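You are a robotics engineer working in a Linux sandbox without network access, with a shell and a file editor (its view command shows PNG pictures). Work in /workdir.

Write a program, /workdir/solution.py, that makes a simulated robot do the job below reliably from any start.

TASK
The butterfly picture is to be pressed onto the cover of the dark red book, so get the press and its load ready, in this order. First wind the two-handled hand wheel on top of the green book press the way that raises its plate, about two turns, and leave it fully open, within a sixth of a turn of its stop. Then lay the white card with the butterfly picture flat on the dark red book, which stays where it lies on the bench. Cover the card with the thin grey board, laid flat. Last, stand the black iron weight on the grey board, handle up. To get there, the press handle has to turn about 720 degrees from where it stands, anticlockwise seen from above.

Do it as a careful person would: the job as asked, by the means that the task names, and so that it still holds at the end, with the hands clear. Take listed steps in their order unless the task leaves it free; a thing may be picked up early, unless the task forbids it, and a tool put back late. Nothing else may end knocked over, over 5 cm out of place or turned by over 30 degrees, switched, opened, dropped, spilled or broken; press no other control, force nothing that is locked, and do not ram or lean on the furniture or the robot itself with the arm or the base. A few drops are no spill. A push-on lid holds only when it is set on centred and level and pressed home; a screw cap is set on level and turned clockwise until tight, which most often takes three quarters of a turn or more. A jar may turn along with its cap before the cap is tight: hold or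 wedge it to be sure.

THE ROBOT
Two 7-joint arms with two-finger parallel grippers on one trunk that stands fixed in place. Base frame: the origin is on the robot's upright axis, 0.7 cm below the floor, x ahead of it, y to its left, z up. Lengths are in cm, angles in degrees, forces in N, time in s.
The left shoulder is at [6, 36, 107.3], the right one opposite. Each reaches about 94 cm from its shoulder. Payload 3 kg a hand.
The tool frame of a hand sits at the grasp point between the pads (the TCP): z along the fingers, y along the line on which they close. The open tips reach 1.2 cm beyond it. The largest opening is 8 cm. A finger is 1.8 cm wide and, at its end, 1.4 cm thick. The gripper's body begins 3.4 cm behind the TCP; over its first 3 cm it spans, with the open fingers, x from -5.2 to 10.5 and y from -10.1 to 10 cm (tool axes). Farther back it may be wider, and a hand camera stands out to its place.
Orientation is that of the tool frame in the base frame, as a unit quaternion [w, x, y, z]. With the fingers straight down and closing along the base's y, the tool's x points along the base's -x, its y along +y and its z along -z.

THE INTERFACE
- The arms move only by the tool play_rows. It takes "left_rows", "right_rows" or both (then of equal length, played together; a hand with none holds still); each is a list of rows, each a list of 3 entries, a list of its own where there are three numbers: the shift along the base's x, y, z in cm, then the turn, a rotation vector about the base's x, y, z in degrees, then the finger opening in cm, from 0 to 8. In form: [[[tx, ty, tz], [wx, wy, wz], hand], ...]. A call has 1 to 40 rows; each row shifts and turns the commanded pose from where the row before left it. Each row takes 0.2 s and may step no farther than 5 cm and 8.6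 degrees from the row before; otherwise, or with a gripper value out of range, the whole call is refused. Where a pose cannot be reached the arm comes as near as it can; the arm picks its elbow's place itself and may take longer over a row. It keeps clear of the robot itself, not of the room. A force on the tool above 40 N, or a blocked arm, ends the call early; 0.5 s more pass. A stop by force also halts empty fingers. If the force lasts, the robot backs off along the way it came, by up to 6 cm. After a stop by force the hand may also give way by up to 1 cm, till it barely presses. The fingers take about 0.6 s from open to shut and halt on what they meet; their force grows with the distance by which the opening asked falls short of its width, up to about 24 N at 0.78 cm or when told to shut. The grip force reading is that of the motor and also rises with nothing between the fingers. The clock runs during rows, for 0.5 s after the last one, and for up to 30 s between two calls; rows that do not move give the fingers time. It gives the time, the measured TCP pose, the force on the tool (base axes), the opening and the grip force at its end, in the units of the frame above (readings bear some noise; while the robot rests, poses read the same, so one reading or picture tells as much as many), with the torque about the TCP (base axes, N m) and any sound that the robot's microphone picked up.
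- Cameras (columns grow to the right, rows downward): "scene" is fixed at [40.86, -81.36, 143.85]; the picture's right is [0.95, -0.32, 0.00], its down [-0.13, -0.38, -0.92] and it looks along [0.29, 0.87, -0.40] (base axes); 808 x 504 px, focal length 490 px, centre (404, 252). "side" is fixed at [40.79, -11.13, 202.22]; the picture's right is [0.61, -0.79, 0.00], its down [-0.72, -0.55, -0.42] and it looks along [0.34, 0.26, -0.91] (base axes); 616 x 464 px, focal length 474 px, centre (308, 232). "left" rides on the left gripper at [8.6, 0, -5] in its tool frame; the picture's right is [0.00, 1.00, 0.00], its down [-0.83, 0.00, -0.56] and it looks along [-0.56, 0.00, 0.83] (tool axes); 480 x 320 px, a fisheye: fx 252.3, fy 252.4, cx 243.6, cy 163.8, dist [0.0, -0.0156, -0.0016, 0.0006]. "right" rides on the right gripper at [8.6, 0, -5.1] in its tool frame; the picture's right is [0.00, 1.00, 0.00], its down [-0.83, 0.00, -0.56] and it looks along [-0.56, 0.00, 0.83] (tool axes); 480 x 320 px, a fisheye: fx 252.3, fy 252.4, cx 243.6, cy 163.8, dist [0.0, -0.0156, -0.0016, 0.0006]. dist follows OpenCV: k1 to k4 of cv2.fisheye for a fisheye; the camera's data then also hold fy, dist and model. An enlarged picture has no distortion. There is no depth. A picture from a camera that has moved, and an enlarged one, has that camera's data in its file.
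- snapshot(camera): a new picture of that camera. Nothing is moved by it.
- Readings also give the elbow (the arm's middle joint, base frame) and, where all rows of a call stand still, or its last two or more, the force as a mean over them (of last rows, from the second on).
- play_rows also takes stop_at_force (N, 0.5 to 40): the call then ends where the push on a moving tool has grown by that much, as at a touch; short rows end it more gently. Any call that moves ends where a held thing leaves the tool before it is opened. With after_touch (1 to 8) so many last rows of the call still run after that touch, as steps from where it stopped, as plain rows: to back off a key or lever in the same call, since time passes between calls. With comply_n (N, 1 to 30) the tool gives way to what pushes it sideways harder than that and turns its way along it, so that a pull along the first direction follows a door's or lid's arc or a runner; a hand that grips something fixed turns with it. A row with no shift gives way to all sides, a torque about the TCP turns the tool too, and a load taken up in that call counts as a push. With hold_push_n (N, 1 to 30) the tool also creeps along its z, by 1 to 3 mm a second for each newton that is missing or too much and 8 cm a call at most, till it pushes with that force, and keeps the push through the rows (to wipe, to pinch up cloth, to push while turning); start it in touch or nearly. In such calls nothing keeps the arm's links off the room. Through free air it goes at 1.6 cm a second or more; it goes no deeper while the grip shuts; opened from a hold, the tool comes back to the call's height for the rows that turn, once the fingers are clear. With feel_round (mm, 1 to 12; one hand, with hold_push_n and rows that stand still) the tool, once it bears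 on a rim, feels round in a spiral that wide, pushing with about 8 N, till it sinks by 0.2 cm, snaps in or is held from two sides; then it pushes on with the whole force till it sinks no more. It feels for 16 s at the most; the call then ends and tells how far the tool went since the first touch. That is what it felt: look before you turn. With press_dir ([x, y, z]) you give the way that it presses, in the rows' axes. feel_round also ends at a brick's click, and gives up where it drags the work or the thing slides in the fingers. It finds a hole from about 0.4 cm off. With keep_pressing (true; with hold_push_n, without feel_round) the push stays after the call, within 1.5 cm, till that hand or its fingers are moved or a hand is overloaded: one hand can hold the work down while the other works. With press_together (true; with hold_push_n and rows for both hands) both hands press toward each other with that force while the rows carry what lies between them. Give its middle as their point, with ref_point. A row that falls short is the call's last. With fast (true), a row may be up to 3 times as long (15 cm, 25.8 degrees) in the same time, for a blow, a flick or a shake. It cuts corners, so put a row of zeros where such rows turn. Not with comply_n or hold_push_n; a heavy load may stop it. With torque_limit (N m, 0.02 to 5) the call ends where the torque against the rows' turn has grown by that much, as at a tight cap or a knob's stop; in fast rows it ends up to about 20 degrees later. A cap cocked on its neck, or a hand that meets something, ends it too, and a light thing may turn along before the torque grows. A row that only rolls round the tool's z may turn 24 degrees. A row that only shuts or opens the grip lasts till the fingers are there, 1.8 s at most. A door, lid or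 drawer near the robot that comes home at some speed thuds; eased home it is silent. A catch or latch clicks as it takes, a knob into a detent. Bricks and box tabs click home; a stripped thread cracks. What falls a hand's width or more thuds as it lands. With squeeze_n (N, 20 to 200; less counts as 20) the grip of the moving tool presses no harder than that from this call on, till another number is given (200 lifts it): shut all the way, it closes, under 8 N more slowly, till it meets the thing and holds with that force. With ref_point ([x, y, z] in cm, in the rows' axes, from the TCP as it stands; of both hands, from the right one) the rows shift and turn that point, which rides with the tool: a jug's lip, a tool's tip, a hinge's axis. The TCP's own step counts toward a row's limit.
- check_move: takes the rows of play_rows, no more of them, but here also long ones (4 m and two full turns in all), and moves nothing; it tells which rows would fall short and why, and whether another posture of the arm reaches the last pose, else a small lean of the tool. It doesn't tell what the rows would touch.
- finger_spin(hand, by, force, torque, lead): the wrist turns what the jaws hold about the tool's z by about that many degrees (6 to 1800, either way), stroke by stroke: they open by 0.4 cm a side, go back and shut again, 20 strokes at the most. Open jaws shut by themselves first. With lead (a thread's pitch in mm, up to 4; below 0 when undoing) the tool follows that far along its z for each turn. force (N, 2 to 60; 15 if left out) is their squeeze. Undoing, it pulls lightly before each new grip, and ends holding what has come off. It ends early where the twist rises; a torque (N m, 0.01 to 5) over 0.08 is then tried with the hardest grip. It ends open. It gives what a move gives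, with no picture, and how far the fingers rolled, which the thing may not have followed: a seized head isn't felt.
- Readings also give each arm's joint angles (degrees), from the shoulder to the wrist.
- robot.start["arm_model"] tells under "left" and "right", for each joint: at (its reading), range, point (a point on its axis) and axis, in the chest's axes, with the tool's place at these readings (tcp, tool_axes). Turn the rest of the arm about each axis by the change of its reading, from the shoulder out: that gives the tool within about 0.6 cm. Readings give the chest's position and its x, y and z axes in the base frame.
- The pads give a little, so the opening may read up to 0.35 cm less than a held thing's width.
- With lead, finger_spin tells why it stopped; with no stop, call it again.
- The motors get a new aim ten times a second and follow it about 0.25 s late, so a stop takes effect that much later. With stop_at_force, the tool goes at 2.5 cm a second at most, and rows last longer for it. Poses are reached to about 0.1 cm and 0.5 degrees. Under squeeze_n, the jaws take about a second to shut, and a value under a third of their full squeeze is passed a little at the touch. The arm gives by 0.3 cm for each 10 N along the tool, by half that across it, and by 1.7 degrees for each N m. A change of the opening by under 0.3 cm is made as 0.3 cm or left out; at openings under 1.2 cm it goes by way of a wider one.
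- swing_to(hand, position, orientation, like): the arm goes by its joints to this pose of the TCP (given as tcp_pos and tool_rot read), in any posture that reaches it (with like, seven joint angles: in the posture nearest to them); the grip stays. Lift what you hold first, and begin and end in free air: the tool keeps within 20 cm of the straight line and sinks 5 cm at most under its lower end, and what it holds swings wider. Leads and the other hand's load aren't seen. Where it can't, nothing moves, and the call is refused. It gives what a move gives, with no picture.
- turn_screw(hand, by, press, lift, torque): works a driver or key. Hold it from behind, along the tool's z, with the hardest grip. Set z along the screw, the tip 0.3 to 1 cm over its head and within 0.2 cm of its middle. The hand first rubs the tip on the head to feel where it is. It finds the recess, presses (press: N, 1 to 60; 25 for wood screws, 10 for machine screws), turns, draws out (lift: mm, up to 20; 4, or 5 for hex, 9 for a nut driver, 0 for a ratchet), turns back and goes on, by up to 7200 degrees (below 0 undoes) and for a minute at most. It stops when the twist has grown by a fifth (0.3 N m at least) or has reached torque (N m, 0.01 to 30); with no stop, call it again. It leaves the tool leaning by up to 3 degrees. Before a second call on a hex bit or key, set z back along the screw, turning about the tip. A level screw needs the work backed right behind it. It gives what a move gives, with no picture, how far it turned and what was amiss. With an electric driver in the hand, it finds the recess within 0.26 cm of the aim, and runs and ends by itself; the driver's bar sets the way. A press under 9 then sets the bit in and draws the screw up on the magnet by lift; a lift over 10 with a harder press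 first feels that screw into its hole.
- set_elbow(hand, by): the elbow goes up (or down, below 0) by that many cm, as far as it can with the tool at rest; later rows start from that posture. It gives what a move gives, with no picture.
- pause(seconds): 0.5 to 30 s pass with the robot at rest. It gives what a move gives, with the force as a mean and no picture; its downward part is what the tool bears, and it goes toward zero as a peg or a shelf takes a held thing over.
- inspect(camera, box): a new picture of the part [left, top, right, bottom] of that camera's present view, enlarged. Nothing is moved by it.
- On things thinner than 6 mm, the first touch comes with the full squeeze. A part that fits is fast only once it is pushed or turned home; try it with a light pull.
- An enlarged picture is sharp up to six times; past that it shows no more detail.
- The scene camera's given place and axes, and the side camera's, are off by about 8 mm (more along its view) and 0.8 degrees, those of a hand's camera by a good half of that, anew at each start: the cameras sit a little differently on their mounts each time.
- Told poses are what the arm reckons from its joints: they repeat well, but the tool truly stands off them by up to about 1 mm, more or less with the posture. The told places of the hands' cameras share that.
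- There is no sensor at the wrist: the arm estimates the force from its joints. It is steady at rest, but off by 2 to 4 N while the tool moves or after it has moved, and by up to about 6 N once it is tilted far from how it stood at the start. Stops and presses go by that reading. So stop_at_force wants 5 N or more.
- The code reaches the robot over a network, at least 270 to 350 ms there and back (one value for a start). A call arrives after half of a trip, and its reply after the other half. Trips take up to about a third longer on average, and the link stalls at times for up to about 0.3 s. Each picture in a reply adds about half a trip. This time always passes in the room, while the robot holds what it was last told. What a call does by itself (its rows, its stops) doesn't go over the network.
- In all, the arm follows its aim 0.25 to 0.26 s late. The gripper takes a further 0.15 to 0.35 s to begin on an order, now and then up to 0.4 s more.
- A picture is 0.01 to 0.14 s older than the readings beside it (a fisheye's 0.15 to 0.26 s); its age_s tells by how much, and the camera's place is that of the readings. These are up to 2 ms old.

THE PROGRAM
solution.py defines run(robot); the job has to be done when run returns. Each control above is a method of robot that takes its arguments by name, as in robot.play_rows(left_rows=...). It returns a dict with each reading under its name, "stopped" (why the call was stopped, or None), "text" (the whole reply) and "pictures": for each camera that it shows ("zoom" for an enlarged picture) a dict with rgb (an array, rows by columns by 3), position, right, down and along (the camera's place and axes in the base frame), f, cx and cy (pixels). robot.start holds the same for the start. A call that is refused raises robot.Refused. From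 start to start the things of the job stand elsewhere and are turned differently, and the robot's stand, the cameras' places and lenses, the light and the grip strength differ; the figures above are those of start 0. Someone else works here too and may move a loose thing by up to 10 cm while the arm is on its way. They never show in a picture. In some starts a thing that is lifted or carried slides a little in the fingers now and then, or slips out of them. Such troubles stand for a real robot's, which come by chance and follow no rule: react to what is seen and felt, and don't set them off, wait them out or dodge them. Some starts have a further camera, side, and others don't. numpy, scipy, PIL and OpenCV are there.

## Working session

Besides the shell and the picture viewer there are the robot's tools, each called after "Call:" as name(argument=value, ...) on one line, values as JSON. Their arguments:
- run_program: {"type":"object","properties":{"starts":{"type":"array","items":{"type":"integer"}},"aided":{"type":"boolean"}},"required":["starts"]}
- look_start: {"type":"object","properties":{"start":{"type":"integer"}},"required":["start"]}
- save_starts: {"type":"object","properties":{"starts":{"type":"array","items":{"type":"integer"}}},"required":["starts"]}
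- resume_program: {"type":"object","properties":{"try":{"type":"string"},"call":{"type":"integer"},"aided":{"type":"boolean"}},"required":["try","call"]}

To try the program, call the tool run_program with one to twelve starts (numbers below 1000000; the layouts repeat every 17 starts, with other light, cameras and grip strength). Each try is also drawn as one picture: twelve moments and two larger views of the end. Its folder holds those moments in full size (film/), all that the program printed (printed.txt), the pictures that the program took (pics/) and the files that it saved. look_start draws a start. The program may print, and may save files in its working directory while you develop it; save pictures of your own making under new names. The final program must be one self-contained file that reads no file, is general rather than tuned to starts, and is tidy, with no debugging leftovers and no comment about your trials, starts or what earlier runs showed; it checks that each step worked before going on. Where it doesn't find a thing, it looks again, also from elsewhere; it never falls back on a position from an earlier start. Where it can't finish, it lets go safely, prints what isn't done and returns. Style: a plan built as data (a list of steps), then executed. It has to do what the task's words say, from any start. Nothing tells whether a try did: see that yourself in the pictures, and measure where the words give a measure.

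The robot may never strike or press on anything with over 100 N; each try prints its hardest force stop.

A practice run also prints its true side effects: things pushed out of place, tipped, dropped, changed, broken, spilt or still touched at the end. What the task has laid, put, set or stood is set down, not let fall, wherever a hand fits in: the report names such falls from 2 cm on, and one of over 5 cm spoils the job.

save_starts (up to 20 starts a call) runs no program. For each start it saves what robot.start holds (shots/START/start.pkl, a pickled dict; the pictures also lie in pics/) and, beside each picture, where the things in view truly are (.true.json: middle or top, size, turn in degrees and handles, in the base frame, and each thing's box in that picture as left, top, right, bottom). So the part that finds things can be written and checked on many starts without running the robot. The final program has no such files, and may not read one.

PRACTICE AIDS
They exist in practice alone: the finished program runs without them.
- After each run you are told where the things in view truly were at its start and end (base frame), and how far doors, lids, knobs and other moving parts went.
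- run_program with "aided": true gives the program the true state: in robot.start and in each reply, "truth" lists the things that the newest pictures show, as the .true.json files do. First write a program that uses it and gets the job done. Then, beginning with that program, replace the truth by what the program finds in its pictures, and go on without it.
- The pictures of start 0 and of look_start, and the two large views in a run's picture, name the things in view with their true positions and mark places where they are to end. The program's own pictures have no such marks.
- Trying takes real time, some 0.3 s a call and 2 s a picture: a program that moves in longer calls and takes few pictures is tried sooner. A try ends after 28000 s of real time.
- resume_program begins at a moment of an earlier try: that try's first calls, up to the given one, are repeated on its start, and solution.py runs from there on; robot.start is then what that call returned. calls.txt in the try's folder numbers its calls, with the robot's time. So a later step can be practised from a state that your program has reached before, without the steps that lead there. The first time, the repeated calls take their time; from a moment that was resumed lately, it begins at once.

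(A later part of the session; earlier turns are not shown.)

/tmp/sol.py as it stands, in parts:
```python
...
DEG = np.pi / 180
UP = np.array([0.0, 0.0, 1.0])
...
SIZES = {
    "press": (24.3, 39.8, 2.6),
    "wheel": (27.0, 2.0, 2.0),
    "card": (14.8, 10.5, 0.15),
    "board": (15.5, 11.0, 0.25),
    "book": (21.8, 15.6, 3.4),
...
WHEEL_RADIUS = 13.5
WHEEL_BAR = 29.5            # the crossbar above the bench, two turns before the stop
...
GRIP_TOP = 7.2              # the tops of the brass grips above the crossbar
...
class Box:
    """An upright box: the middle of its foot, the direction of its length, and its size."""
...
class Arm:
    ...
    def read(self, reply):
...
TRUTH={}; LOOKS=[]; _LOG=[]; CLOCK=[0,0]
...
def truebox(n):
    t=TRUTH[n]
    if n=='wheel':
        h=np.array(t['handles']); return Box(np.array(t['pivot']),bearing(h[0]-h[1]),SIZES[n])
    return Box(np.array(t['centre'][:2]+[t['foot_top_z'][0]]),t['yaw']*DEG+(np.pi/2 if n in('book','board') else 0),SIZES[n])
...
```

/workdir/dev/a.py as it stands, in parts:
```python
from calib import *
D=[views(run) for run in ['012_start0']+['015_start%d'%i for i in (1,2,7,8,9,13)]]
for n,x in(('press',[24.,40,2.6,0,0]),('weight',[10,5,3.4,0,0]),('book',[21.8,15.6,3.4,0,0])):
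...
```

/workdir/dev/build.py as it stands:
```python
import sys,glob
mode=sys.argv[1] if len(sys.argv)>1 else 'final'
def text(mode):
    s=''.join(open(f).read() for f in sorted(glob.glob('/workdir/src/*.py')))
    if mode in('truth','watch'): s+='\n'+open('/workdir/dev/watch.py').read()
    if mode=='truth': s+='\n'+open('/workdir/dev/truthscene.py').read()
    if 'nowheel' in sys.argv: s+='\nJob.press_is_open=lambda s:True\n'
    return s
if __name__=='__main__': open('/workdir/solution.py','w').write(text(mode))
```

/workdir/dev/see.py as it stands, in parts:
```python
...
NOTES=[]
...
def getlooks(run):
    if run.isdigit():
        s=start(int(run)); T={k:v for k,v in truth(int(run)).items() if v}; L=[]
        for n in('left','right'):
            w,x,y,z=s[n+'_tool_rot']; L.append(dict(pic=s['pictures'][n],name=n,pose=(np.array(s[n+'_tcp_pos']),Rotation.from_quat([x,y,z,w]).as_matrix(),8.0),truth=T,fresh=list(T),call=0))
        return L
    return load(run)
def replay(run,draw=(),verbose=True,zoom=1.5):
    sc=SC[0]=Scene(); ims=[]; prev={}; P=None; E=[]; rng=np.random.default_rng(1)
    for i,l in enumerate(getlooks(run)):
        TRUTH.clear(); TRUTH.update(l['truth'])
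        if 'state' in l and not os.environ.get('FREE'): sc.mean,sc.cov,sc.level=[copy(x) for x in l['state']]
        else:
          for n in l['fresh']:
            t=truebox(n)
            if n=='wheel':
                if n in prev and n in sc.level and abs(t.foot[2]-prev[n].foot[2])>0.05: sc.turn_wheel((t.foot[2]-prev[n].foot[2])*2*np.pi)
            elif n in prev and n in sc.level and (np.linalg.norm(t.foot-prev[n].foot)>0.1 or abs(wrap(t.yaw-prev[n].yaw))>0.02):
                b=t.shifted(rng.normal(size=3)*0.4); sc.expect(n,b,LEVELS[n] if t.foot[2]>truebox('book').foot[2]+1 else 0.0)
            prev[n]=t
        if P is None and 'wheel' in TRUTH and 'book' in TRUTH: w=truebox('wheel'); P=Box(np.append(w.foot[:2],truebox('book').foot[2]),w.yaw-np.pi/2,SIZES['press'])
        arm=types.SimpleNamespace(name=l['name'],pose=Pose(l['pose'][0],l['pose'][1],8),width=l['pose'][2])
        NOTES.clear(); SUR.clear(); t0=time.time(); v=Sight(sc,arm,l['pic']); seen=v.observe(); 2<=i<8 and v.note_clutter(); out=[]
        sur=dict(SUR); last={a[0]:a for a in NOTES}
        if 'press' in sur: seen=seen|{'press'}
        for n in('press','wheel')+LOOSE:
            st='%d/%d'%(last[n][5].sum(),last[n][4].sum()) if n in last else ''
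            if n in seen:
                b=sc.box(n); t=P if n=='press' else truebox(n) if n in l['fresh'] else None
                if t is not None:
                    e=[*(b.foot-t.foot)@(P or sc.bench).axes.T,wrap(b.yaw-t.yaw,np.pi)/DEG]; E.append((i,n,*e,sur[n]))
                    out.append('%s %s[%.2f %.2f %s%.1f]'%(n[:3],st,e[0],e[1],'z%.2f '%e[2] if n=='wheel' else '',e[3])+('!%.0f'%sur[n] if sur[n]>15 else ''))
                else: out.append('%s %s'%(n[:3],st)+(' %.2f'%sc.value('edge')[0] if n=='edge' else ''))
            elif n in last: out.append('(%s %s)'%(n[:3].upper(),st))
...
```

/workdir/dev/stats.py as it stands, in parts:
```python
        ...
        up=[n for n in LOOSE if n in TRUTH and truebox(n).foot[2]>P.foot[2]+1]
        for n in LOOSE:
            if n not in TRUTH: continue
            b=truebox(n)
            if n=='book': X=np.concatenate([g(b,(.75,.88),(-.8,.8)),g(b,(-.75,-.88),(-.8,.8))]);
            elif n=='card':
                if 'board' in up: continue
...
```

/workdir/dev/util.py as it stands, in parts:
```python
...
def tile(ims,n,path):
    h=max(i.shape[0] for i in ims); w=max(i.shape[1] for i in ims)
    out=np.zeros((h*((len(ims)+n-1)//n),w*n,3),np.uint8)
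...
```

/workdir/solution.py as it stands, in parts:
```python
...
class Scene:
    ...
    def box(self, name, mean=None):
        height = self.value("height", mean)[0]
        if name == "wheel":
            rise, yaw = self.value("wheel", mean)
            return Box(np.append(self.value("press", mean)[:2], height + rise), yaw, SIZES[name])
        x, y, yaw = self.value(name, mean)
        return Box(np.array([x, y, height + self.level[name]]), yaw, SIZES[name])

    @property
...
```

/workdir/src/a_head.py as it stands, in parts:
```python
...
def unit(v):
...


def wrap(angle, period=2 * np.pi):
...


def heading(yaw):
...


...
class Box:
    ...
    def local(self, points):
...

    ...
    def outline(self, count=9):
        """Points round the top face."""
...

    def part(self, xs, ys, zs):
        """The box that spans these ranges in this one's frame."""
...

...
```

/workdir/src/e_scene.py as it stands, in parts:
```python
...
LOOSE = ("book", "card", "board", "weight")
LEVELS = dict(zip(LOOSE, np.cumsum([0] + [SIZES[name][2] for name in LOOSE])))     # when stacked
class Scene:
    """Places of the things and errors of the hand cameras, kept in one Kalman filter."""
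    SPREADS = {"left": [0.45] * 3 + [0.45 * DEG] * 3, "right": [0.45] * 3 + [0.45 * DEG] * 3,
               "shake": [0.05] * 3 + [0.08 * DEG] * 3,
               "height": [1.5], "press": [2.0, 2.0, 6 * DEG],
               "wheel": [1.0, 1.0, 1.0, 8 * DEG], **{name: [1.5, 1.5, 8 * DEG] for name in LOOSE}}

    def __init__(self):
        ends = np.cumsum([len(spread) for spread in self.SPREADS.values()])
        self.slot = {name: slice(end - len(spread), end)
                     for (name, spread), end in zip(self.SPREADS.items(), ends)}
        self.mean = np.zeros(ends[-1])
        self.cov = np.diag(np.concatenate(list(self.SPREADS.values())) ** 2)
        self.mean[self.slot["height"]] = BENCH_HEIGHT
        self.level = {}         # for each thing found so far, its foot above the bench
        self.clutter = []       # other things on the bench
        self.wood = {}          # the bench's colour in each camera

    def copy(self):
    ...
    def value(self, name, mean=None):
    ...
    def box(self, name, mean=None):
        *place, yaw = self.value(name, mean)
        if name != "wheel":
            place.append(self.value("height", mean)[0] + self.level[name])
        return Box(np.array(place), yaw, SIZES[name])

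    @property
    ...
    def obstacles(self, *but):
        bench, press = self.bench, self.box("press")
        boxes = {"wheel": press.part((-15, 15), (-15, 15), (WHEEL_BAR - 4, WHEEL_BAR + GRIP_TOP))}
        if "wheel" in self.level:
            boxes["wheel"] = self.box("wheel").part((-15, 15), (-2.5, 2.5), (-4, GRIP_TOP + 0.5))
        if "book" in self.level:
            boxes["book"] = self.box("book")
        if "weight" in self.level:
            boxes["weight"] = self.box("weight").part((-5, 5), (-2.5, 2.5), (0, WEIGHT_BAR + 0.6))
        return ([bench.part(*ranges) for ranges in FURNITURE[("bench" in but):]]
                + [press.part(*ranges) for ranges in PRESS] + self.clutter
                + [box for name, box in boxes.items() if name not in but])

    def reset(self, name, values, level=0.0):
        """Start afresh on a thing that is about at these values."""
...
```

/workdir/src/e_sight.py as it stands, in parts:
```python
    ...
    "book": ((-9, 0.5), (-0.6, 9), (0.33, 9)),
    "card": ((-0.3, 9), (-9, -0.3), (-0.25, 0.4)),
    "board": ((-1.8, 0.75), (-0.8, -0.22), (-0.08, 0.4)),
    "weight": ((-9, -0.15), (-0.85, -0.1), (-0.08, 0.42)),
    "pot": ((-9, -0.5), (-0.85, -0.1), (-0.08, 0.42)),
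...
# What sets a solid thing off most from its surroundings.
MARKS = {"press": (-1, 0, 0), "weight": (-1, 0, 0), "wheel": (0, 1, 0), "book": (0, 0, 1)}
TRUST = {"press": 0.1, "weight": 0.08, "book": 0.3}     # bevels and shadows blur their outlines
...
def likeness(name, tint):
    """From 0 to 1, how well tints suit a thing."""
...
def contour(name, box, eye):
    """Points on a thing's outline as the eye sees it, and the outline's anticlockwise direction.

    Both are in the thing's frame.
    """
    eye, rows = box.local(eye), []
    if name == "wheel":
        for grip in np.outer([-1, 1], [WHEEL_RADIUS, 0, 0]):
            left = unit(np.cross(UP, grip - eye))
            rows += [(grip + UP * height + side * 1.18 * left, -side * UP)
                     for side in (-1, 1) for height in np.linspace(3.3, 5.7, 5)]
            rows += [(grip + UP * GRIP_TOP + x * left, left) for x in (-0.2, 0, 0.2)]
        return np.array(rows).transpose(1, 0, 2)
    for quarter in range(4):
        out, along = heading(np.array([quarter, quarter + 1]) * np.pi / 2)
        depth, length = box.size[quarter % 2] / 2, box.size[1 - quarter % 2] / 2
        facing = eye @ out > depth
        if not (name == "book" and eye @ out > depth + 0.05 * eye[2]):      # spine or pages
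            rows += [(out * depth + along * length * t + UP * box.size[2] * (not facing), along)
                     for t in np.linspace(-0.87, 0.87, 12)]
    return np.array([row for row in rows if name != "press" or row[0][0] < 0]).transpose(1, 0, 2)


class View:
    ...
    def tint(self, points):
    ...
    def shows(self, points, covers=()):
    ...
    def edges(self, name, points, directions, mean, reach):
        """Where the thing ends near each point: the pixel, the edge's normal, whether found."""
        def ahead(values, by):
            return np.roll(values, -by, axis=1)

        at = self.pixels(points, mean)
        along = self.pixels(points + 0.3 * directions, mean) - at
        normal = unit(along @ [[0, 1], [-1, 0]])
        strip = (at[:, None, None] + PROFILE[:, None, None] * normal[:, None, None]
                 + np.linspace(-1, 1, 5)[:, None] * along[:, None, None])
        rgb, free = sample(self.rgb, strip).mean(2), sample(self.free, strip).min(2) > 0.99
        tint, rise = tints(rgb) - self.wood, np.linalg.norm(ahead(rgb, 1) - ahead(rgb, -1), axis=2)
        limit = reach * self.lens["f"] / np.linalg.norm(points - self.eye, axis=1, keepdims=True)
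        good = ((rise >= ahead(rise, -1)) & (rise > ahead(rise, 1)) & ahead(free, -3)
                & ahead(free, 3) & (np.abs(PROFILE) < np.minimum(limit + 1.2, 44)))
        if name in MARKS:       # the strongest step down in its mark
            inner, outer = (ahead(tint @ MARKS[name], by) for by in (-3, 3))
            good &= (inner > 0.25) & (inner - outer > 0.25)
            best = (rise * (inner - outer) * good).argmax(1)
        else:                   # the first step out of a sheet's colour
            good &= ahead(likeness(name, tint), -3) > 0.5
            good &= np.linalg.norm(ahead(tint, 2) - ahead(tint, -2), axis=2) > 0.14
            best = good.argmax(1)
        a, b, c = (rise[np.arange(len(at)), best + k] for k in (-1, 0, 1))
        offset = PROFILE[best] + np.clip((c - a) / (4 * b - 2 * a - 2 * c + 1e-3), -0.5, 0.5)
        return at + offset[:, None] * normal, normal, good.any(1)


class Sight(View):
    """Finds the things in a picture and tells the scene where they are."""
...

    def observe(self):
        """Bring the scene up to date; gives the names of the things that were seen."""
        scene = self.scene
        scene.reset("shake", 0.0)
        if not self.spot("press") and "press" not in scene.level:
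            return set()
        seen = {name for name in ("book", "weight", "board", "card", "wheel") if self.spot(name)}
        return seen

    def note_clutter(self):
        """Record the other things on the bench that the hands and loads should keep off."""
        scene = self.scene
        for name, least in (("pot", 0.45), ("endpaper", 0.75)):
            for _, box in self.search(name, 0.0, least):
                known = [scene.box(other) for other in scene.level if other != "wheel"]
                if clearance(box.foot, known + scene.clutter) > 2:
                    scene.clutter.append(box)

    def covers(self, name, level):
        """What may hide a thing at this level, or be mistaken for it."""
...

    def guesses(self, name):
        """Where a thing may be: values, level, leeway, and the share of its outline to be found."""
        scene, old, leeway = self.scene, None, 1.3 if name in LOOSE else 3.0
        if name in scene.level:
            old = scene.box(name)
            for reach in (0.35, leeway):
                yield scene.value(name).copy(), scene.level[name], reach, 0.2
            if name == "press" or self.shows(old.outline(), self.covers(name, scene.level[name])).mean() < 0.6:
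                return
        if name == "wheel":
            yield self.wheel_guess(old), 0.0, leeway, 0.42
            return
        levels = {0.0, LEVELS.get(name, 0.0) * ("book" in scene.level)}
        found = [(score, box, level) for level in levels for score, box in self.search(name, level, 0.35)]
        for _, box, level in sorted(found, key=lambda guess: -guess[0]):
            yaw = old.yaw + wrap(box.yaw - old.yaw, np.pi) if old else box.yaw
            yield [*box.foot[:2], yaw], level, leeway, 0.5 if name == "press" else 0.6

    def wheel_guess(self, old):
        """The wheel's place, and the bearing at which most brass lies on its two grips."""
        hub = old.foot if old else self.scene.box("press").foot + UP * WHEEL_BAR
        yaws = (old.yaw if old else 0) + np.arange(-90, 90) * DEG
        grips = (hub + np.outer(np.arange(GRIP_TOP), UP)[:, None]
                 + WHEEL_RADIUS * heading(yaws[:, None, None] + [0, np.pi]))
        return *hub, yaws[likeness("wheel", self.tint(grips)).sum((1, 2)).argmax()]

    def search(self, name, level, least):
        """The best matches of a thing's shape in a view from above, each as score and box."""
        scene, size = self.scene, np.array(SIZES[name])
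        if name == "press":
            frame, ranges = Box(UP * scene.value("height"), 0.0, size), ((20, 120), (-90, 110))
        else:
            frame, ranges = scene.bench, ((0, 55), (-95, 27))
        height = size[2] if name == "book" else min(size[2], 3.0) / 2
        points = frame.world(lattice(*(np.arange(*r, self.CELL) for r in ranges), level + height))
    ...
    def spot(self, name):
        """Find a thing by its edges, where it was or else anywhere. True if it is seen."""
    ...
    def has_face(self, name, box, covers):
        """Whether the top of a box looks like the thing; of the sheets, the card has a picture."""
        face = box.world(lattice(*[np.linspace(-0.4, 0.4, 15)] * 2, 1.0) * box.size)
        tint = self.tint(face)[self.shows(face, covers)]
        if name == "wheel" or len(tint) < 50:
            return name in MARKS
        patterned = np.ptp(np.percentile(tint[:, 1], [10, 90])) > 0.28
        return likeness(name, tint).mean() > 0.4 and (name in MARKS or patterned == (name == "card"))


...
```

```bash
cd /workdir && python - <<'E'
s=open('src/e_sight.py').read()
s=s.replace('''for other in scene.level if other != "wheel"]''','''for other in ("press",) + LOOSE if other in scene.level]''')
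s=s.replace('''            return set()
''','''            return set()
        if "wheel" not in scene.level:
            scene.reset("wheel", [*scene.box("press").foot + UP * WHEEL_BAR, 0.0])
''')
s=s.replace('''        hub = old.foot if old else self.scene.box("press").foot + UP * WHEEL_BAR
        yaws = (old.yaw if old else 0) + np.arange(-90, 90) * DEG
''','''        hub = np.append(self.scene.box("press").foot[:2], old.foot[2])
        yaws = old.yaw + np.arange(-90, 90) * DEG
''').replace("leeway, 0.42","leeway, 0.6").replace("scene.level[name], reach, 0.2",'scene.level[name], reach, 0.6 if name == "wheel" else 0.2')
open('src/e_sight.py','w').write(s)
s=open('src/e_scene.py').read()
s=s.replace('''        boxes = {"wheel": press.part((-15, 15), (-15, 15), (WHEEL_BAR - 4, WHEEL_BAR + GRIP_TOP))}
        if "wheel" in self.level:
            boxes["wheel"] = self.box("wheel").part((-15, 15), (-2.5, 2.5), (-4, GRIP_TOP + 0.5))
''','''        width = 2.5 if "wheel" in self.sighted else 15
        boxes = {"wheel": self.box("wheel").part((-15, 15), (-width, width), (-4, GRIP_TOP + 0.5))}
''').replace('''        self.clutter = []''','''        self.sighted = set()    # the things that a picture has shown
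        self.clutter = []''')
open('src/e_scene.py','w').write(s)
s=open('src/e_sight.py').read()
s=s.replace('''        return seen

''','''        scene.sighted |= seen
        return seen

''')
open('src/e_sight.py','w').write(s)
E
cd dev; export OMP_NUM_THREADS=1; python see.py 012_start0 | cut -c1-230 | sed -n '1p;8,14p;31,40p'; python see.py 015_start7 | cut -c1-230
```

```text
0 l 1.2s z0.14 pre 24/24[-0.27 -0.79 0.1] (WHE 13/13) boo 23/23[-0.46 -0.18 -0.4] car 48/48[-0.22 -0.23 -0.1] boa 48/48[-0.38 -0.09 0.2] wei 48/48[-0.37 -0.26 -3.7]
7 l 0.3s z-0.11 pre 9/13[-1.03 -0.52 -0.4] boo 23/23[-0.13 0.05 0.1] car 48/48[-0.02 0.04 0.0] boa 48/48[0.03 -0.01 0.4] wei 45/48[0.08 0.01 -0.3]
8 l 0.4s z-0.01 whe 25/26[0.14 -0.00 z-0.02 0.1]!272 (BOO 7/7) (WEI 21/48)
9 l 0.4s z0.17 whe 26/26[0.01 0.03 z0.15 -0.1] (BOO 7/7) wei 37/48[0.15 0.02 -0.1]!16
10 l 0.1s z0.28 whe 25/26[-0.04 0.06 z0.24 0.3] (BOO 7/7) wei 36/47[0.19 0.03 0.0]
11 l 0.1s z0.35 whe 25/26[-0.09 0.08 z0.30 -0.1] (BOO 7/7) wei 37/48[0.22 0.04 0.1]
12 l 0.1s z0.36 pre 10/13[-1.13 -0.48 -0.4] boo 12/12[-0.09 0.08 0.2] car 48/48[-0.04 0.05 0.1] boa 28/30[0.10 -0.04 0.4] wei 44/48[0.23 0.03 0.0]
13 l 0.4s z0.36 pre 8/13[-1.16 -0.46 -0.4] boo 12/12[-0.08 0.08 0.2] car 46/46[-0.04 0.06 0.1] boa 23/23[0.10 -0.06 0.3] (WEI 17/48)
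30 r 0.3s z0.07 boo 26/26[-0.04 0.05 -0.0] boa 46/48[-0.03 0.10 -0.1] (WEI 23/48)
left [ 0.23 -0.06  0.14] [-0.12  0.08 -0.31]
right [ 0.27 -0.12 -0.54] [-0.46 -0.38  0.19]
clutter (10.0, array([ 18.43, -88.05])) (0.05, array([ -6.7 , -70.22])) (10.0, array([ 19.21, -46.91]))
0 l 1.2s z0.52 pre 24/24[-1.40 -0.95 0.1] (WHE 12/13) boo 23/23[-1.79 0.92 0.0] (CAR 21/48) boa 43/48[-1.49 0.93 0.2] wei 34/48[-1.60 0.57 0.7]
1 r 0.4s z0.51 pre 5/7[-1.63 -1.30 -0.4] boo 21/24[-1.88 0.70 0.0] (CAR 21/47) boa 46/48[-1.75 0.49 0.3] wei 42/42[-1.84 0.17 0.3]
2 r 0.5s z0.53 boo 17/20[-0.92 -0.10 0.9] car 48/48[-0.84 -0.32 -0.2] boa 24/26[-0.69 -0.29 0.3]
3 r 0.2s z0.08 boa 48/48[-0.22 -0.43 0.2]
4 r 0.3s z0.14 pre 7/10[-0.93 -1.85 -0.6] boo 12/13[-0.44 -0.17 0.5] car 48/48[-0.20 -0.19 -0.5] boa 28/29[-0.20 -0.44 0.2]
5 l 0.3s z0.00 boo 19/20[-0.37 -0.13 0.6] car 39/41[-0.24 -0.16 -0.2] boa 41/48[-0.16 -0.45 0.3] wei 23/23[-0.16 -0.31 0.4]
6 l 0.1s z0.04 pre 8/12[-0.95 -1.64 -0.9] boo 20/22[-0.23 -0.07 0.4] car 48/48[-0.08 -0.08 -0.2] wei 46/48[-0.02 -0.16 0.6]
7 l 0.3s z0.04 pre 11/14[-1.07 -1.55 -0.9] boo 21/23[-0.19 -0.05 0.3] car 48/48[-0.08 -0.08 -0.2] boa 44/48[-0.13 -0.42 0.1] wei 22/23[-0.02 -0.18 0.4]
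8 l 0.1s z0.01 pre 9/13[-1.09 -1.54 -1.0] boo 15/15[-0.20 -0.04 0.2] car 48/48[-0.08 -0.06 -0.2] boa 30/36[-0.12 -0.44 0.0]
9 l 0.2s z0.01 (PRE 3/4) (CAR 14/33)
10 l 0.2s z0.01 (PRE 3/3) (BOO 4/9) car 48/48[-0.03 -0.07 -0.1] (BOA 17/18) wei 31/35[-0.02 -0.21 0.2]
11 l 0.1s z-0.03 pre 9/14[-1.08 -1.48 -1.0] boo 16/16[-0.19 -0.03 0.1] car 48/48[-0.08 -0.07 -0.2] boa 30/34[-0.09 -0.48 -0.1]
12 l 0.2s z-0.03 (CAR 18/35)
13 l 0.2s z-0.03 (PRE 3/13) (BOO 6/13) car 48/48[-0.09 -0.01 -0.2] (BOA 11/13) wei 34/35[-0.02 -0.22 0.2]
14 l 0.2s z0.09 (PRE 3/9) (WHE 8/21) (BOO 5/16) car 48/48[-0.05 0.05 -0.2] wei 24/24[-0.01 -0.17 0.3]
15 l 0.1s z0.07 (WHE 13/13) (BOOK) car 39/39[-0.03 0.06 -0.2] wei 24/24[0.01 -0.15 0.3]
16 l 0.2s z0.13 whe 24/26[0.03 0.05 z-0.38 -0.4]!38 (BOO 14/20) car 48/48[-0.08 -0.13 0.3] boa 21/22[0.00 -0.31 0.2] wei 24/24[0.02 -0.05 0.6]
17 l 0.1s z0.11 boo 27/36[-0.14 0.06 0.4] car 42/48[-0.11 -0.09 0.5] boa 48/48[0.04 -0.32 0.3] wei 47/48[0.02 -0.05 0.4]
18 l 0.3s z0.11 (CAR 16/23) boa 19/21[0.05 -0.32 0.3]
19 l 0.1s z0.10 boo 31/46[-0.13 0.03 0.3] car 46/48[-0.14 -0.07 -0.2] boa 48/48[0.06 -0.33 0.3] wei 46/48[0.02 -0.06 0.3]
20 l 0.1s z0.08 boo 12/12[-0.15 0.04 0.3] car 42/44[-0.11 -0.15 -0.3] boa 47/48[0.01 -0.27 0.3] wei 29/31[-0.02 -0.08 0.3]
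21 l 0.1s z0.06 boa 19/27[-0.01 -0.25 -0.7]
22 l 0.1s z0.06 (BOO 3/9) car 28/28[-0.12 -0.13 -0.3] boa 38/38[-0.18 -0.07 0.0] wei 15/15[-0.05 -0.07 0.2]
23 l 0.1s z0.06 boa 48/48[-0.05 -0.05 0.3]
24 l 0.1s z0.05 boa 40/40[-0.01 -0.07 0.1]
25 l 0.1s z0.05 whe 24/26[0.14 0.30 z-0.36 -0.1] boo 16/20[-0.10 0.04 0.3] boa 48/48[-0.09 0.01 0.3] wei 16/18[0.01 -0.05 0.2]
26 l 0.1s z0.05 boo 27/36[-0.11 0.03 0.2] boa 48/48[-0.09 0.02 0.2] wei 46/48[0.00 -0.05 0.2]
27 l 0.1s z0.05 boa 27/32[-0.01 0.08 0.3]
28 l 0.1s z0.05 boo 25/31[-0.10 0.01 0.2] boa 48/48[-0.08 -0.04 0.3] wei 47/48[-0.00 -0.06 0.1]
29 l 0.1s z0.05 boo 31/42[-0.09 0.01 0.2] boa 48/48[-0.08 -0.03 0.3] wei 45/48[-0.00 -0.06 0.1]
30 l 0.1s z0.05 boa 27/32[-0.07 -0.03 0.3]
31 l 0.1s z0.05 boo 27/35[-0.08 0.00 0.2] boa 47/48[0.03 -0.03 0.3] wei 47/48[0.01 -0.07 0.0]
32 l 0.4s z0.05 boo 15/17[-0.08 -0.00 0.1] boa 27/27[0.02 -0.05 0.3] (WEI 24/48)
33 l 0.4s z0.05 (BOA 8/10) (WEI 25/48)
34 l 0.5s z0.05 boo 30/30[-0.07 -0.00 0.1] boa 48/48[0.03 -0.06 0.2] (WEI 28/48)
left [ 0.11  0.69 -0.01] [-0.46  0.08 -0.11]
right [-0.23  0.15  0.08] [-0.48  0.39 -0.15]
clutter (10.0, array([ 18.41, -48.81])) (0.05, array([ -8.6 , -70.28])) (10.0, array([ 18.  , -91.37]))
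```

```bash
cd /workdir/dev; export OMP_NUM_THREADS=1; Q=1 python see.py 015_start7 7 9 33 34 >/dev/null
```

```text
(no output)
```

View /workdir/pics/m.png

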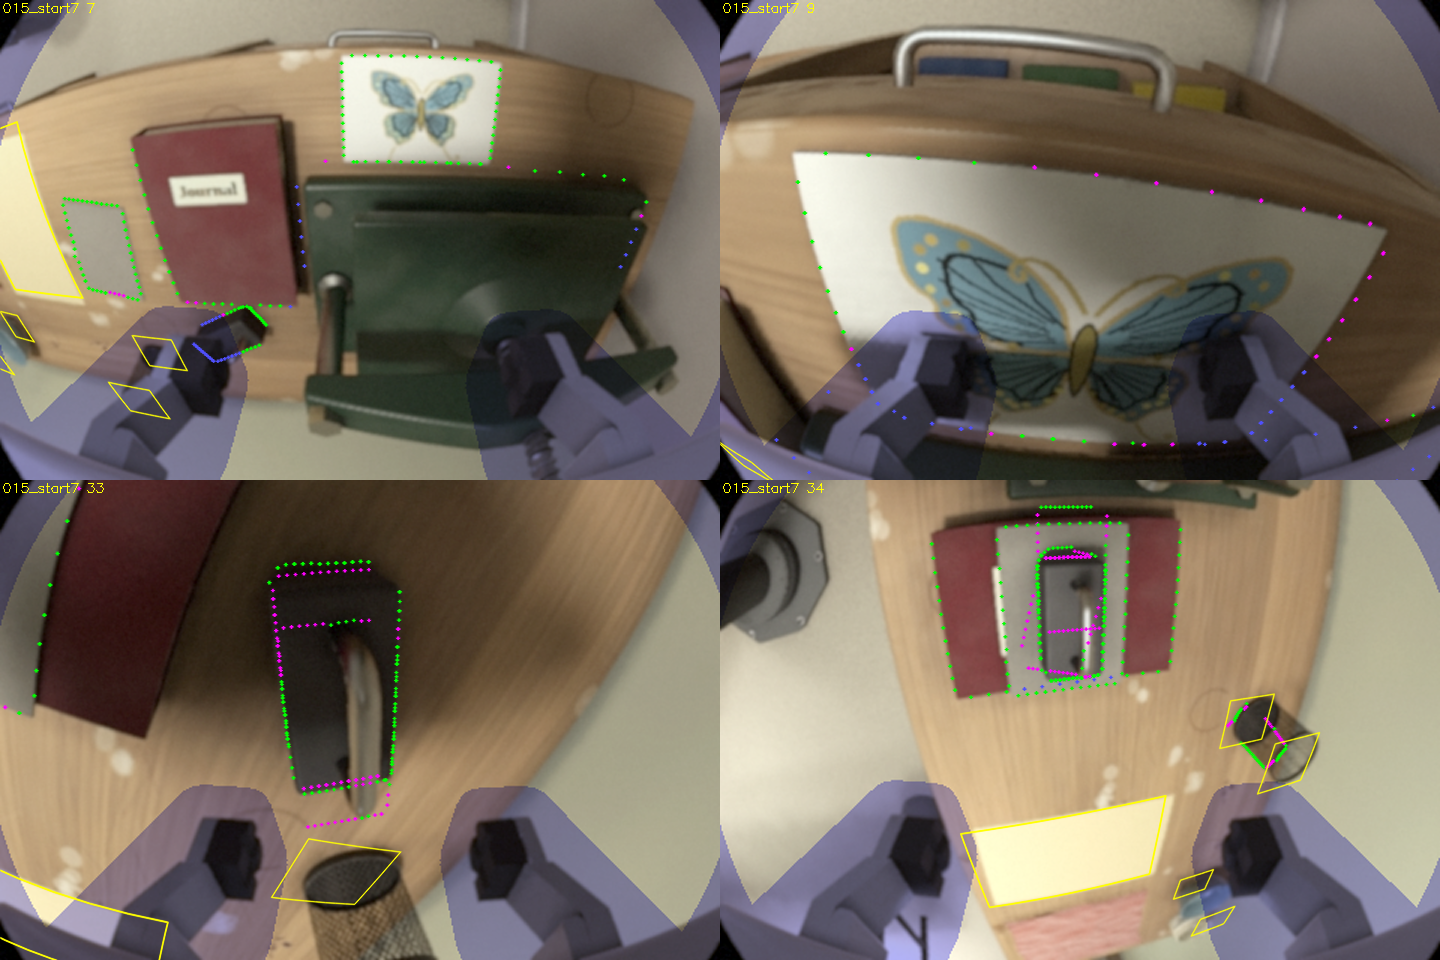

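```bash
cd /workdir && python - <<'E'
s=open('src/e_sight.py').read()
s=s.replace('"card": ((-0.3, 9), (-9, -0.3), (-0.25, 0.4))','"card": ((-1.4, 9), (-9, -0.25), (-0.25, 0.4))')
s=s.replace('"press": (-1, 0, 0), "weight": (-1, 0, 0)','"press": (-0.5, -1.2, 0), "weight": (-0.6, -1.0, 0)')
s=s.replace("(inner - outer > 0.25)","(inner - outer > 0.17)")
s=s.replace('"weight": ((-9, -0.15)','"weight": ((-9, 0.0)')
s=s.replace("for reach in (0.35, leeway):",'for reach in (0.35, leeway)[(name == "press"):]:')
open('src/e_sight.py','w').write(s)
E
cat > dev/seeall.py <<'E'
import sys; B=sys.argv[1:]
from see import *
import io,contextlib,re
runs=B or ['012_start0']+['015_start%d'%i for i in (1,2,7,8,9,13)]
for run in runs:
    f=io.StringIO()
    with contextlib.redirect_stdout(f): sc,P,E,_=replay(run)
    lines=f.getvalue().split('\n')
    miss=['%s:%s'%(l.split()[0],m) for l in lines for m in re.findall(r'\(((?:CAR|BOA|WEI|WHE)[^)]*)\)',l) if not re.search(r' (\d+)/(\d+)',m) or int(re.search(r'/(\d+)',m)[1])>20]
    print(run,'z',lines[7].split()[3] if len(lines)>8 else '',lines[-2].split()[3],'clutter',*['%d(%.0f %.0f)'%(b.size[2],*P.local(b.foot)[:2]) for b in sc.clutter]); print('   miss',*miss)
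    o=[]
    for n in('press','wheel')+LOOSE:
        e=np.array([x[:1]+x[2:] for x in E if x[1]==n and (x[0]>=7 or run.isdigit())])
        if len(e): d=np.hypot(e[:,1],e[:,2]); k=d.argmax(); o.append('%s %.2f/%.2f@%d y%.1f'%(n[:3],np.median(d),d.max(),e[k,0],abs(e[:,4]).max())+('!%s'%e[e[:,5]>30,0].astype(int) if (e[:,5]>30).any() else ''))
    print('  ',' | '.join(o))
E
cd dev; export OMP_NUM_THREADS=1; python seeall.py
```

```text
012_start0 z z-0.11 z0.07 clutter 10(18 -88) 0(-7 -70) 10(19 -47)
   miss 8:WEI 26/48 9:WEI 21/48 13:WEI 35/48
   pre 0.38/0.47@7 y0.3 | whe 0.14/0.20@8 y0.4![8] | boo 0.10/0.14@16 y0.1 | car 0.11/0.19@15 y0.6 | boa 0.08/0.11@14 y0.4 | wei 0.16/0.19@14 y0.7
015_start1 z z-0.43 z0.06 clutter 10(18 -89) 10(19 -48) 0(-7 -71)
   miss 12:WEI 28/48
   pre 0.79/0.86@7 y0.6 | boo 0.10/0.20@7 y0.3 | car 0.05/0.09@21 y0.7 | boa 0.10/0.21@12 y0.7 | wei 0.07/55.93@11 y11.9![11 13]
015_start2 z z-0.23 z0.11 clutter 10(18 -89) 0(-7 -70) 10(19 -48)
   miss 1:CAR 24/48 11:WEI 17/48 12:BOARD 23:CAR 24/48 25:CAR 24/48 26:CAR 20/45 28:WEI 21/28
   pre 0.27/0.42@7 y0.6 | boo 0.09/0.11@13 y0.7 | car 0.09/5.63@21 y88.6![21] | boa 0.08/0.13@16 y0.4 | wei 0.25/0.32@7 y1.5
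015_start7 z z0.02 z0.05 clutter 10(18 -49) 0(-9 -70) 10(18 -91)
   miss 0:CAR 24/48 1:CAR 24/48 34:WEI 17/48
   pre 0.93/1.46@7 y0.2 | whe 0.88/0.90@25 y0.3![16] | boo 0.11/0.19@8 y0.3 | car 0.11/0.18@20 y0.5 | boa 0.09/0.47@11 y0.7 | wei 0.07/0.22@13 y1.0
015_start8 z z-0.21 z0.05 clutter 0(-7 -70) 10(17 -50)
   miss 0:CARD 0:BOARD 0:WEIGHT 1:CAR 48/48 25:CAR 19/27
   pre 0.23/0.31@22 y0.2 | whe 1.39/1.39@28 y0.6 | boo 0.06/0.15@7 y0.8 | car 0.13/0.20@12 y0.5 | boa 0.15/0.25@11 y0.4 | wei 0.21/0.83@18 y0.7![18]
015_start9 z z-0.29 z-0.04 clutter 10(19 -48) 0(-8 -70)
   miss 12:BOARD 18:BOA 23/34
   pre 0.11/0.17@10 y0.1 | boo 0.08/0.09@16 y0.7 | car 0.17/0.21@9 y0.9 | boa 0.14/0.27@22 y0.4 | wei 0.18/0.21@25 y0.7
015_start13 z z-0.09 z0.05 clutter 10(17 -89) 10(19 -49) 0(-8 -70)
   miss 12:BOARD
   pre 0.21/0.31@28 y0.2 | boo 0.06/0.09@28 y0.5 | car 0.09/0.13@9 y0.5 | boa 0.13/0.21@10 y0.7 | wei 0.16/0.23@7 y0.7
```

```bash
cd /workdir/dev; export OMP_NUM_THREADS=1; cat > pick.py <<'E'
import sys; B=sys.argv[1:]
from see import *
ims=[]
for a in B:
    run,idx=a.split(':'); idx=list(map(int,idx.split(','))); 
    import io,contextlib
    f=io.StringIO()
    with contextlib.redirect_stdout(f): ims+=replay(run,idx,zoom=float(os.environ.get('Z',1.5)),upto=max(idx))[3]
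    for i in idx: print(run,f.getvalue().split('\n')[i])
tile(ims,min(len(ims),int(1500/ims[0].shape[1])),'/workdir/pics/m.png')
E
python - <<'E'
s=open('see.py').read()
s=s.replace("zoom=1.5):","zoom=1.5,upto=999):").replace("enumerate(getlooks(run))","enumerate(getlooks(run)[:upto+1])")
open('see.py','w').write(s)
E
python pick.py 015_start1:11 015_start2:21 015_start7:1,34 015_start8:0,18
```

```text
015_start1 11 l 0.4s z0.01 boo 21/21[-0.14 0.00 -0.3] car 48/48[0.05 0.04 -0.2] boa 28/32[-0.15 -0.14 -0.7] wei 29/48[5.06 -55.70 11.9]!10879
015_start2 21 r 0.4s z0.10 (BOOK) car 43/48[-0.86 -5.57 -88.6]!6477 boa 37/37[0.11 -0.04 0.0] wei 40/44[0.14 0.20 0.9]
015_start7 1 r 0.4s z0.57 boo 21/24[-1.95 0.76 0.1] (CAR 24/48) boa 47/48[-1.78 0.57 0.3] wei 42/42[-1.86 0.22 2.2]
015_start7 34 l 0.5s z0.05 boo 30/30[-0.06 0.01 0.1] boa 48/48[0.03 -0.04 0.2] (WEI 17/48)
015_start8 0 l 0.2s z-0.90 (PRE 12/19) (BOOK) (CARD) (BOARD) (WEIGHT)
015_start8 18 l 0.1s z0.07 car 31/35[-0.09 0.13 0.5] wei 30/34[0.12 0.82 0.7]!31
```

View /workdir/pics/m.png

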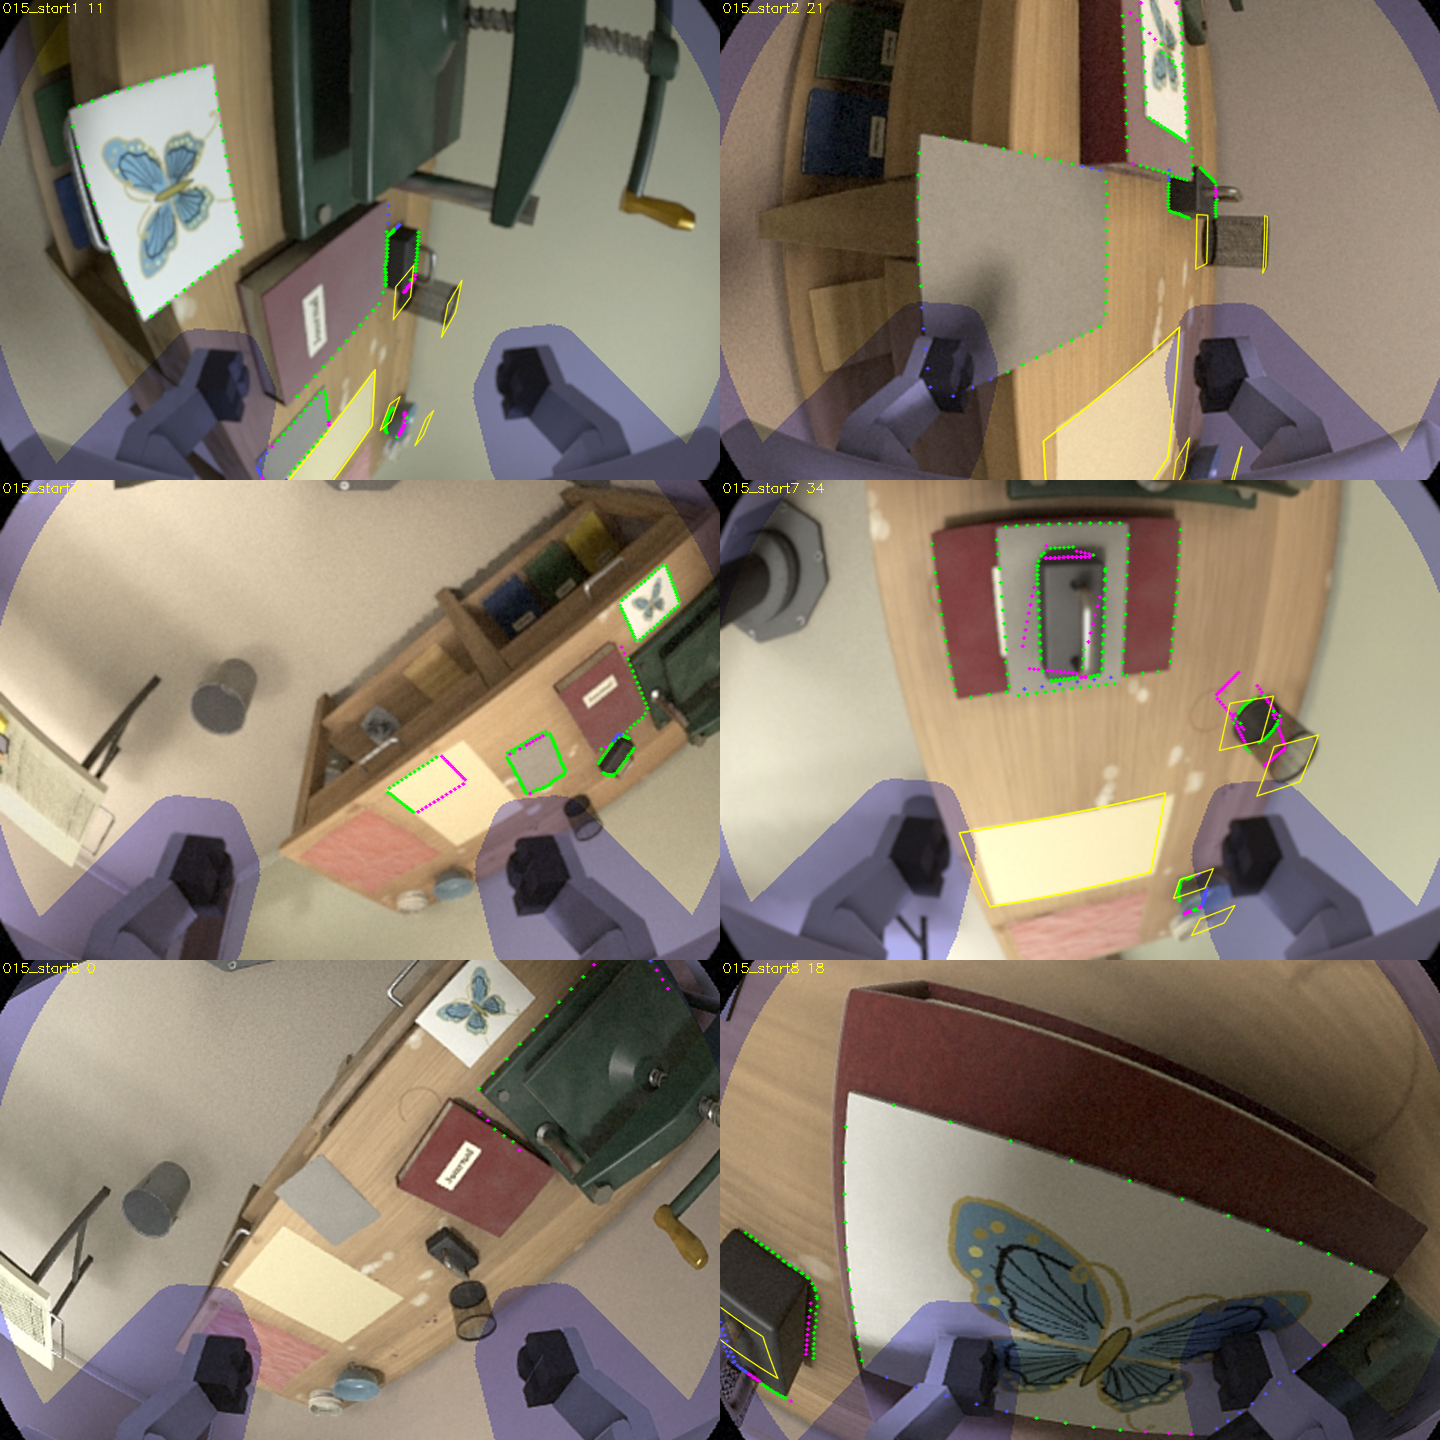

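```bash
cd /workdir && python - <<'E'
s=open('src/e_scene.py').read()
s=s.replace('"wheel": [1.0, 1.0, 1.0, 8 * DEG]','"wheel": [0.7, 8 * DEG]')
s=s.replace('''        *place, yaw = self.value(name, mean)
        if name != "wheel":
            place.append(self.value("height", mean)[0] + self.level[name])
        return Box(np.array(place), yaw, SIZES[name])
''','''        height = self.value("height", mean)[0]
        if name == "wheel":
            rise, yaw = self.value("wheel", mean)
            return Box(np.append(self.value("press", mean)[:2], height + rise), yaw, SIZES[name])
        x, y, yaw = self.value(name, mean)
        return Box(np.array([x, y, height + self.level[name]]), yaw, SIZES[name])
''')
s=s.replace('''        self.level = {}         # for each thing found so far, its foot above the bench
''','''        self.mean[self.slot["wheel"]] = WHEEL_BAR, 0.0
        self.level = {}         # for each thing found so far, its foot above the bench
''').replace('''        self.sighted = set()    # the things that a picture has shown
''','').replace('in self.sighted','in self.level')
open('src/e_scene.py','w').write(s)
s=open('src/e_sight.py').read()
a=s.index("    def observe(self)"); b=s.index("    def note_clutter")
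s=s[:a]+'''    def observe(self, subjects):
        """Look for the subjects and for what lies well in view; gives the names of those seen."""
        scene, seen = self.scene, set()
        scene.reset("shake", 0.0)
        for name in ("press", "wheel", "book", "weight", "board", "card"):
            handy = name in LOOSE and (name not in scene.level or self.overlooks(scene.box(name)))
            if (name in subjects or handy) and self.spot(name):
                seen.add(name)
            if "press" not in scene.level:
                break
        return seen

    def overlooks(self, box):
        """Whether the camera looks down on a box steeply enough to know it for sure."""
        return unit(self.eye - box.top)[2] > 0.6

'''+s[b:]
a=s.index("    def guesses(self"); b=s.index("    def search(")
s=s[:a]+'''    def guesses(self, name):
        """Where a thing may be: values, level, leeway, and the share of its outline to be found."""
        scene = self.scene
        old = scene.box(name) if name in scene.level else None
        leeway, share = (1.3, 0.2) if name in LOOSE else (3.0, 0.6)
        if old:
            for reach in (0.35, leeway):
                yield scene.value(name).copy(), scene.level[name], reach, share
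            shown = self.shows(old.outline(), self.covers(name, scene.level[name]))
            if name == "press" or shown.mean() < 0.6:
                return
        if name == "wheel":
            yield self.wheel_guess(), 0.0, leeway, 0.6
            return
        levels = {0.0, LEVELS.get(name, 0.0) * ("book" in scene.level)}
        found = [(*match, level) for level in levels for match in self.search(name, level, 0.35)]
        for _, box, level in sorted(found, key=lambda match: -match[0]):
            if self.overlooks(box) or name == "press":
                yaw = old.yaw + wrap(box.yaw - old.yaw, np.pi) if old else box.yaw
                yield [*box.foot[:2], yaw], level, leeway, 0.6

    def wheel_guess(self):
        """The wheel's rise, and the bearing at which most brass lies on its two grips."""
        wheel = self.scene.box("wheel")
        yaws = wheel.yaw + np.arange(-90, 90) * DEG
        radii = WHEEL_RADIUS + np.arange(-2.0, 2.1, 0.5)[:, None]
        grips = (wheel.foot + np.outer(np.arange(GRIP_TOP), UP)[:, None]
                 + np.concatenate([radii, -radii]) * heading(yaws[:, None, None]))
        brass = likeness("wheel", self.tint(grips)).sum((1, 2))
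        return self.scene.value("wheel")[0], yaws[brass.argmax()]

'''+s[b:]
s=s.replace("    for quarter in range(4):\n",'''    for quarter in (2,) if name == "press" else range(4):
''').replace('''np.array([row for row in rows if name != "press" or row[0][0] < 0])''',"np.array(rows)")
s=s.replace('"weight": ((-9, 0.0), (-0.85, -0.1), (-0.08, 0.42))','"weight": ((-9, -0.1), (-0.9, -0.1), (-0.25, 0.42))').replace('(-0.8, -0.22), (-0.08, 0.4))','(-0.85, -0.22), (-0.15, 0.4))').replace('(-0.85, -0.1), (-0.08, 0.42))','(-0.9, -0.1), (-0.25, 0.42))')
s=s.replace("        patterned = np.ptp","        self.note2(name, np.ptp(np.percentile(tint[:, 1], [10, 90])), likeness(name, tint).mean())\n        patterned = np.ptp")
open('src/e_sight.py','w').write(s)
s=open('dev/see.py').read()
s=s.replace("seen=v.observe();","seen=v.observe(l.get('subjects') or subjects(i,l,sc));")
s=s.replace("        if 'press' in sur: seen=seen|{'press'}\n","")
s=s.replace("def replay(",'''FACE=[]
Sight.note2=lambda s,n,*a:FACE.append((n,n in TRUTH and np.linalg.norm(NOTES[-1][1].foot-truebox(n).foot)<3,*a))
def subjects(i,l,sc):
    if i<8: return ('press',)
    p=l['pose'][0]+l['pose'][1][:,2]*8; best=None
    for n in l['fresh']:
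        if n=='book' or n=='card' and sc.level.get('board'): continue
        t=truebox(n).foot; d=min(np.linalg.norm(t-l['pose'][0]-l['pose'][1][:,2]*k) for k in(0,5,10,15,20))
        if best is None or d<best[0]: best=(d,n)
    return best[1:]
def replay(''')
open('dev/see.py','w').write(s)
open('dev/seeall.py','a').write('''for n in LOOSE:
    for ok in(1,0):
        a=np.array([f[2:] for f in FACE if f[0]==n and f[1]==ok])
        if len(a): print(n,ok,len(a),np.percentile(a,[0,5,50,95,100],axis=0).T.round(2).tolist())
''')
E
cd dev; export OMP_NUM_THREADS=1; python seeall.py
```

```text
Traceback (most recent call last):
  File "/workdir/dev/seeall.py", line 7, in <module>
    with contextlib.redirect_stdout(f): sc,P,E,_=replay(run)
                                                 ~~~~~~^^^^^
  File "/workdir/dev/see.py", line 42, in replay
    if n in prev and n in sc.level and abs(t.foot[2]-prev[n].foot[2])>0.05: sc.turn_wheel((t.foot[2]-prev[n].foot[2])*2*np.pi)
                                                                            ~~~~~~~~~~~~~^^^^^^^^^^^^^^^^^^^^^^^^^^^^^^^^^^^^^
  File "/tmp/sol.py", line 1502, in new
    try: r=old(self,*a,**k)
           ~~~^^^^^^^^^^^^^
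  File "/tmp/sol.py", line 490, in turn_wheel
    self.mean[slot] += [0, 0, WHEEL_LEAD * angle / (2 * np.pi), angle]
ValueError: operands could not be broadcast together with shapes (2,) (4,) (2,) 
```

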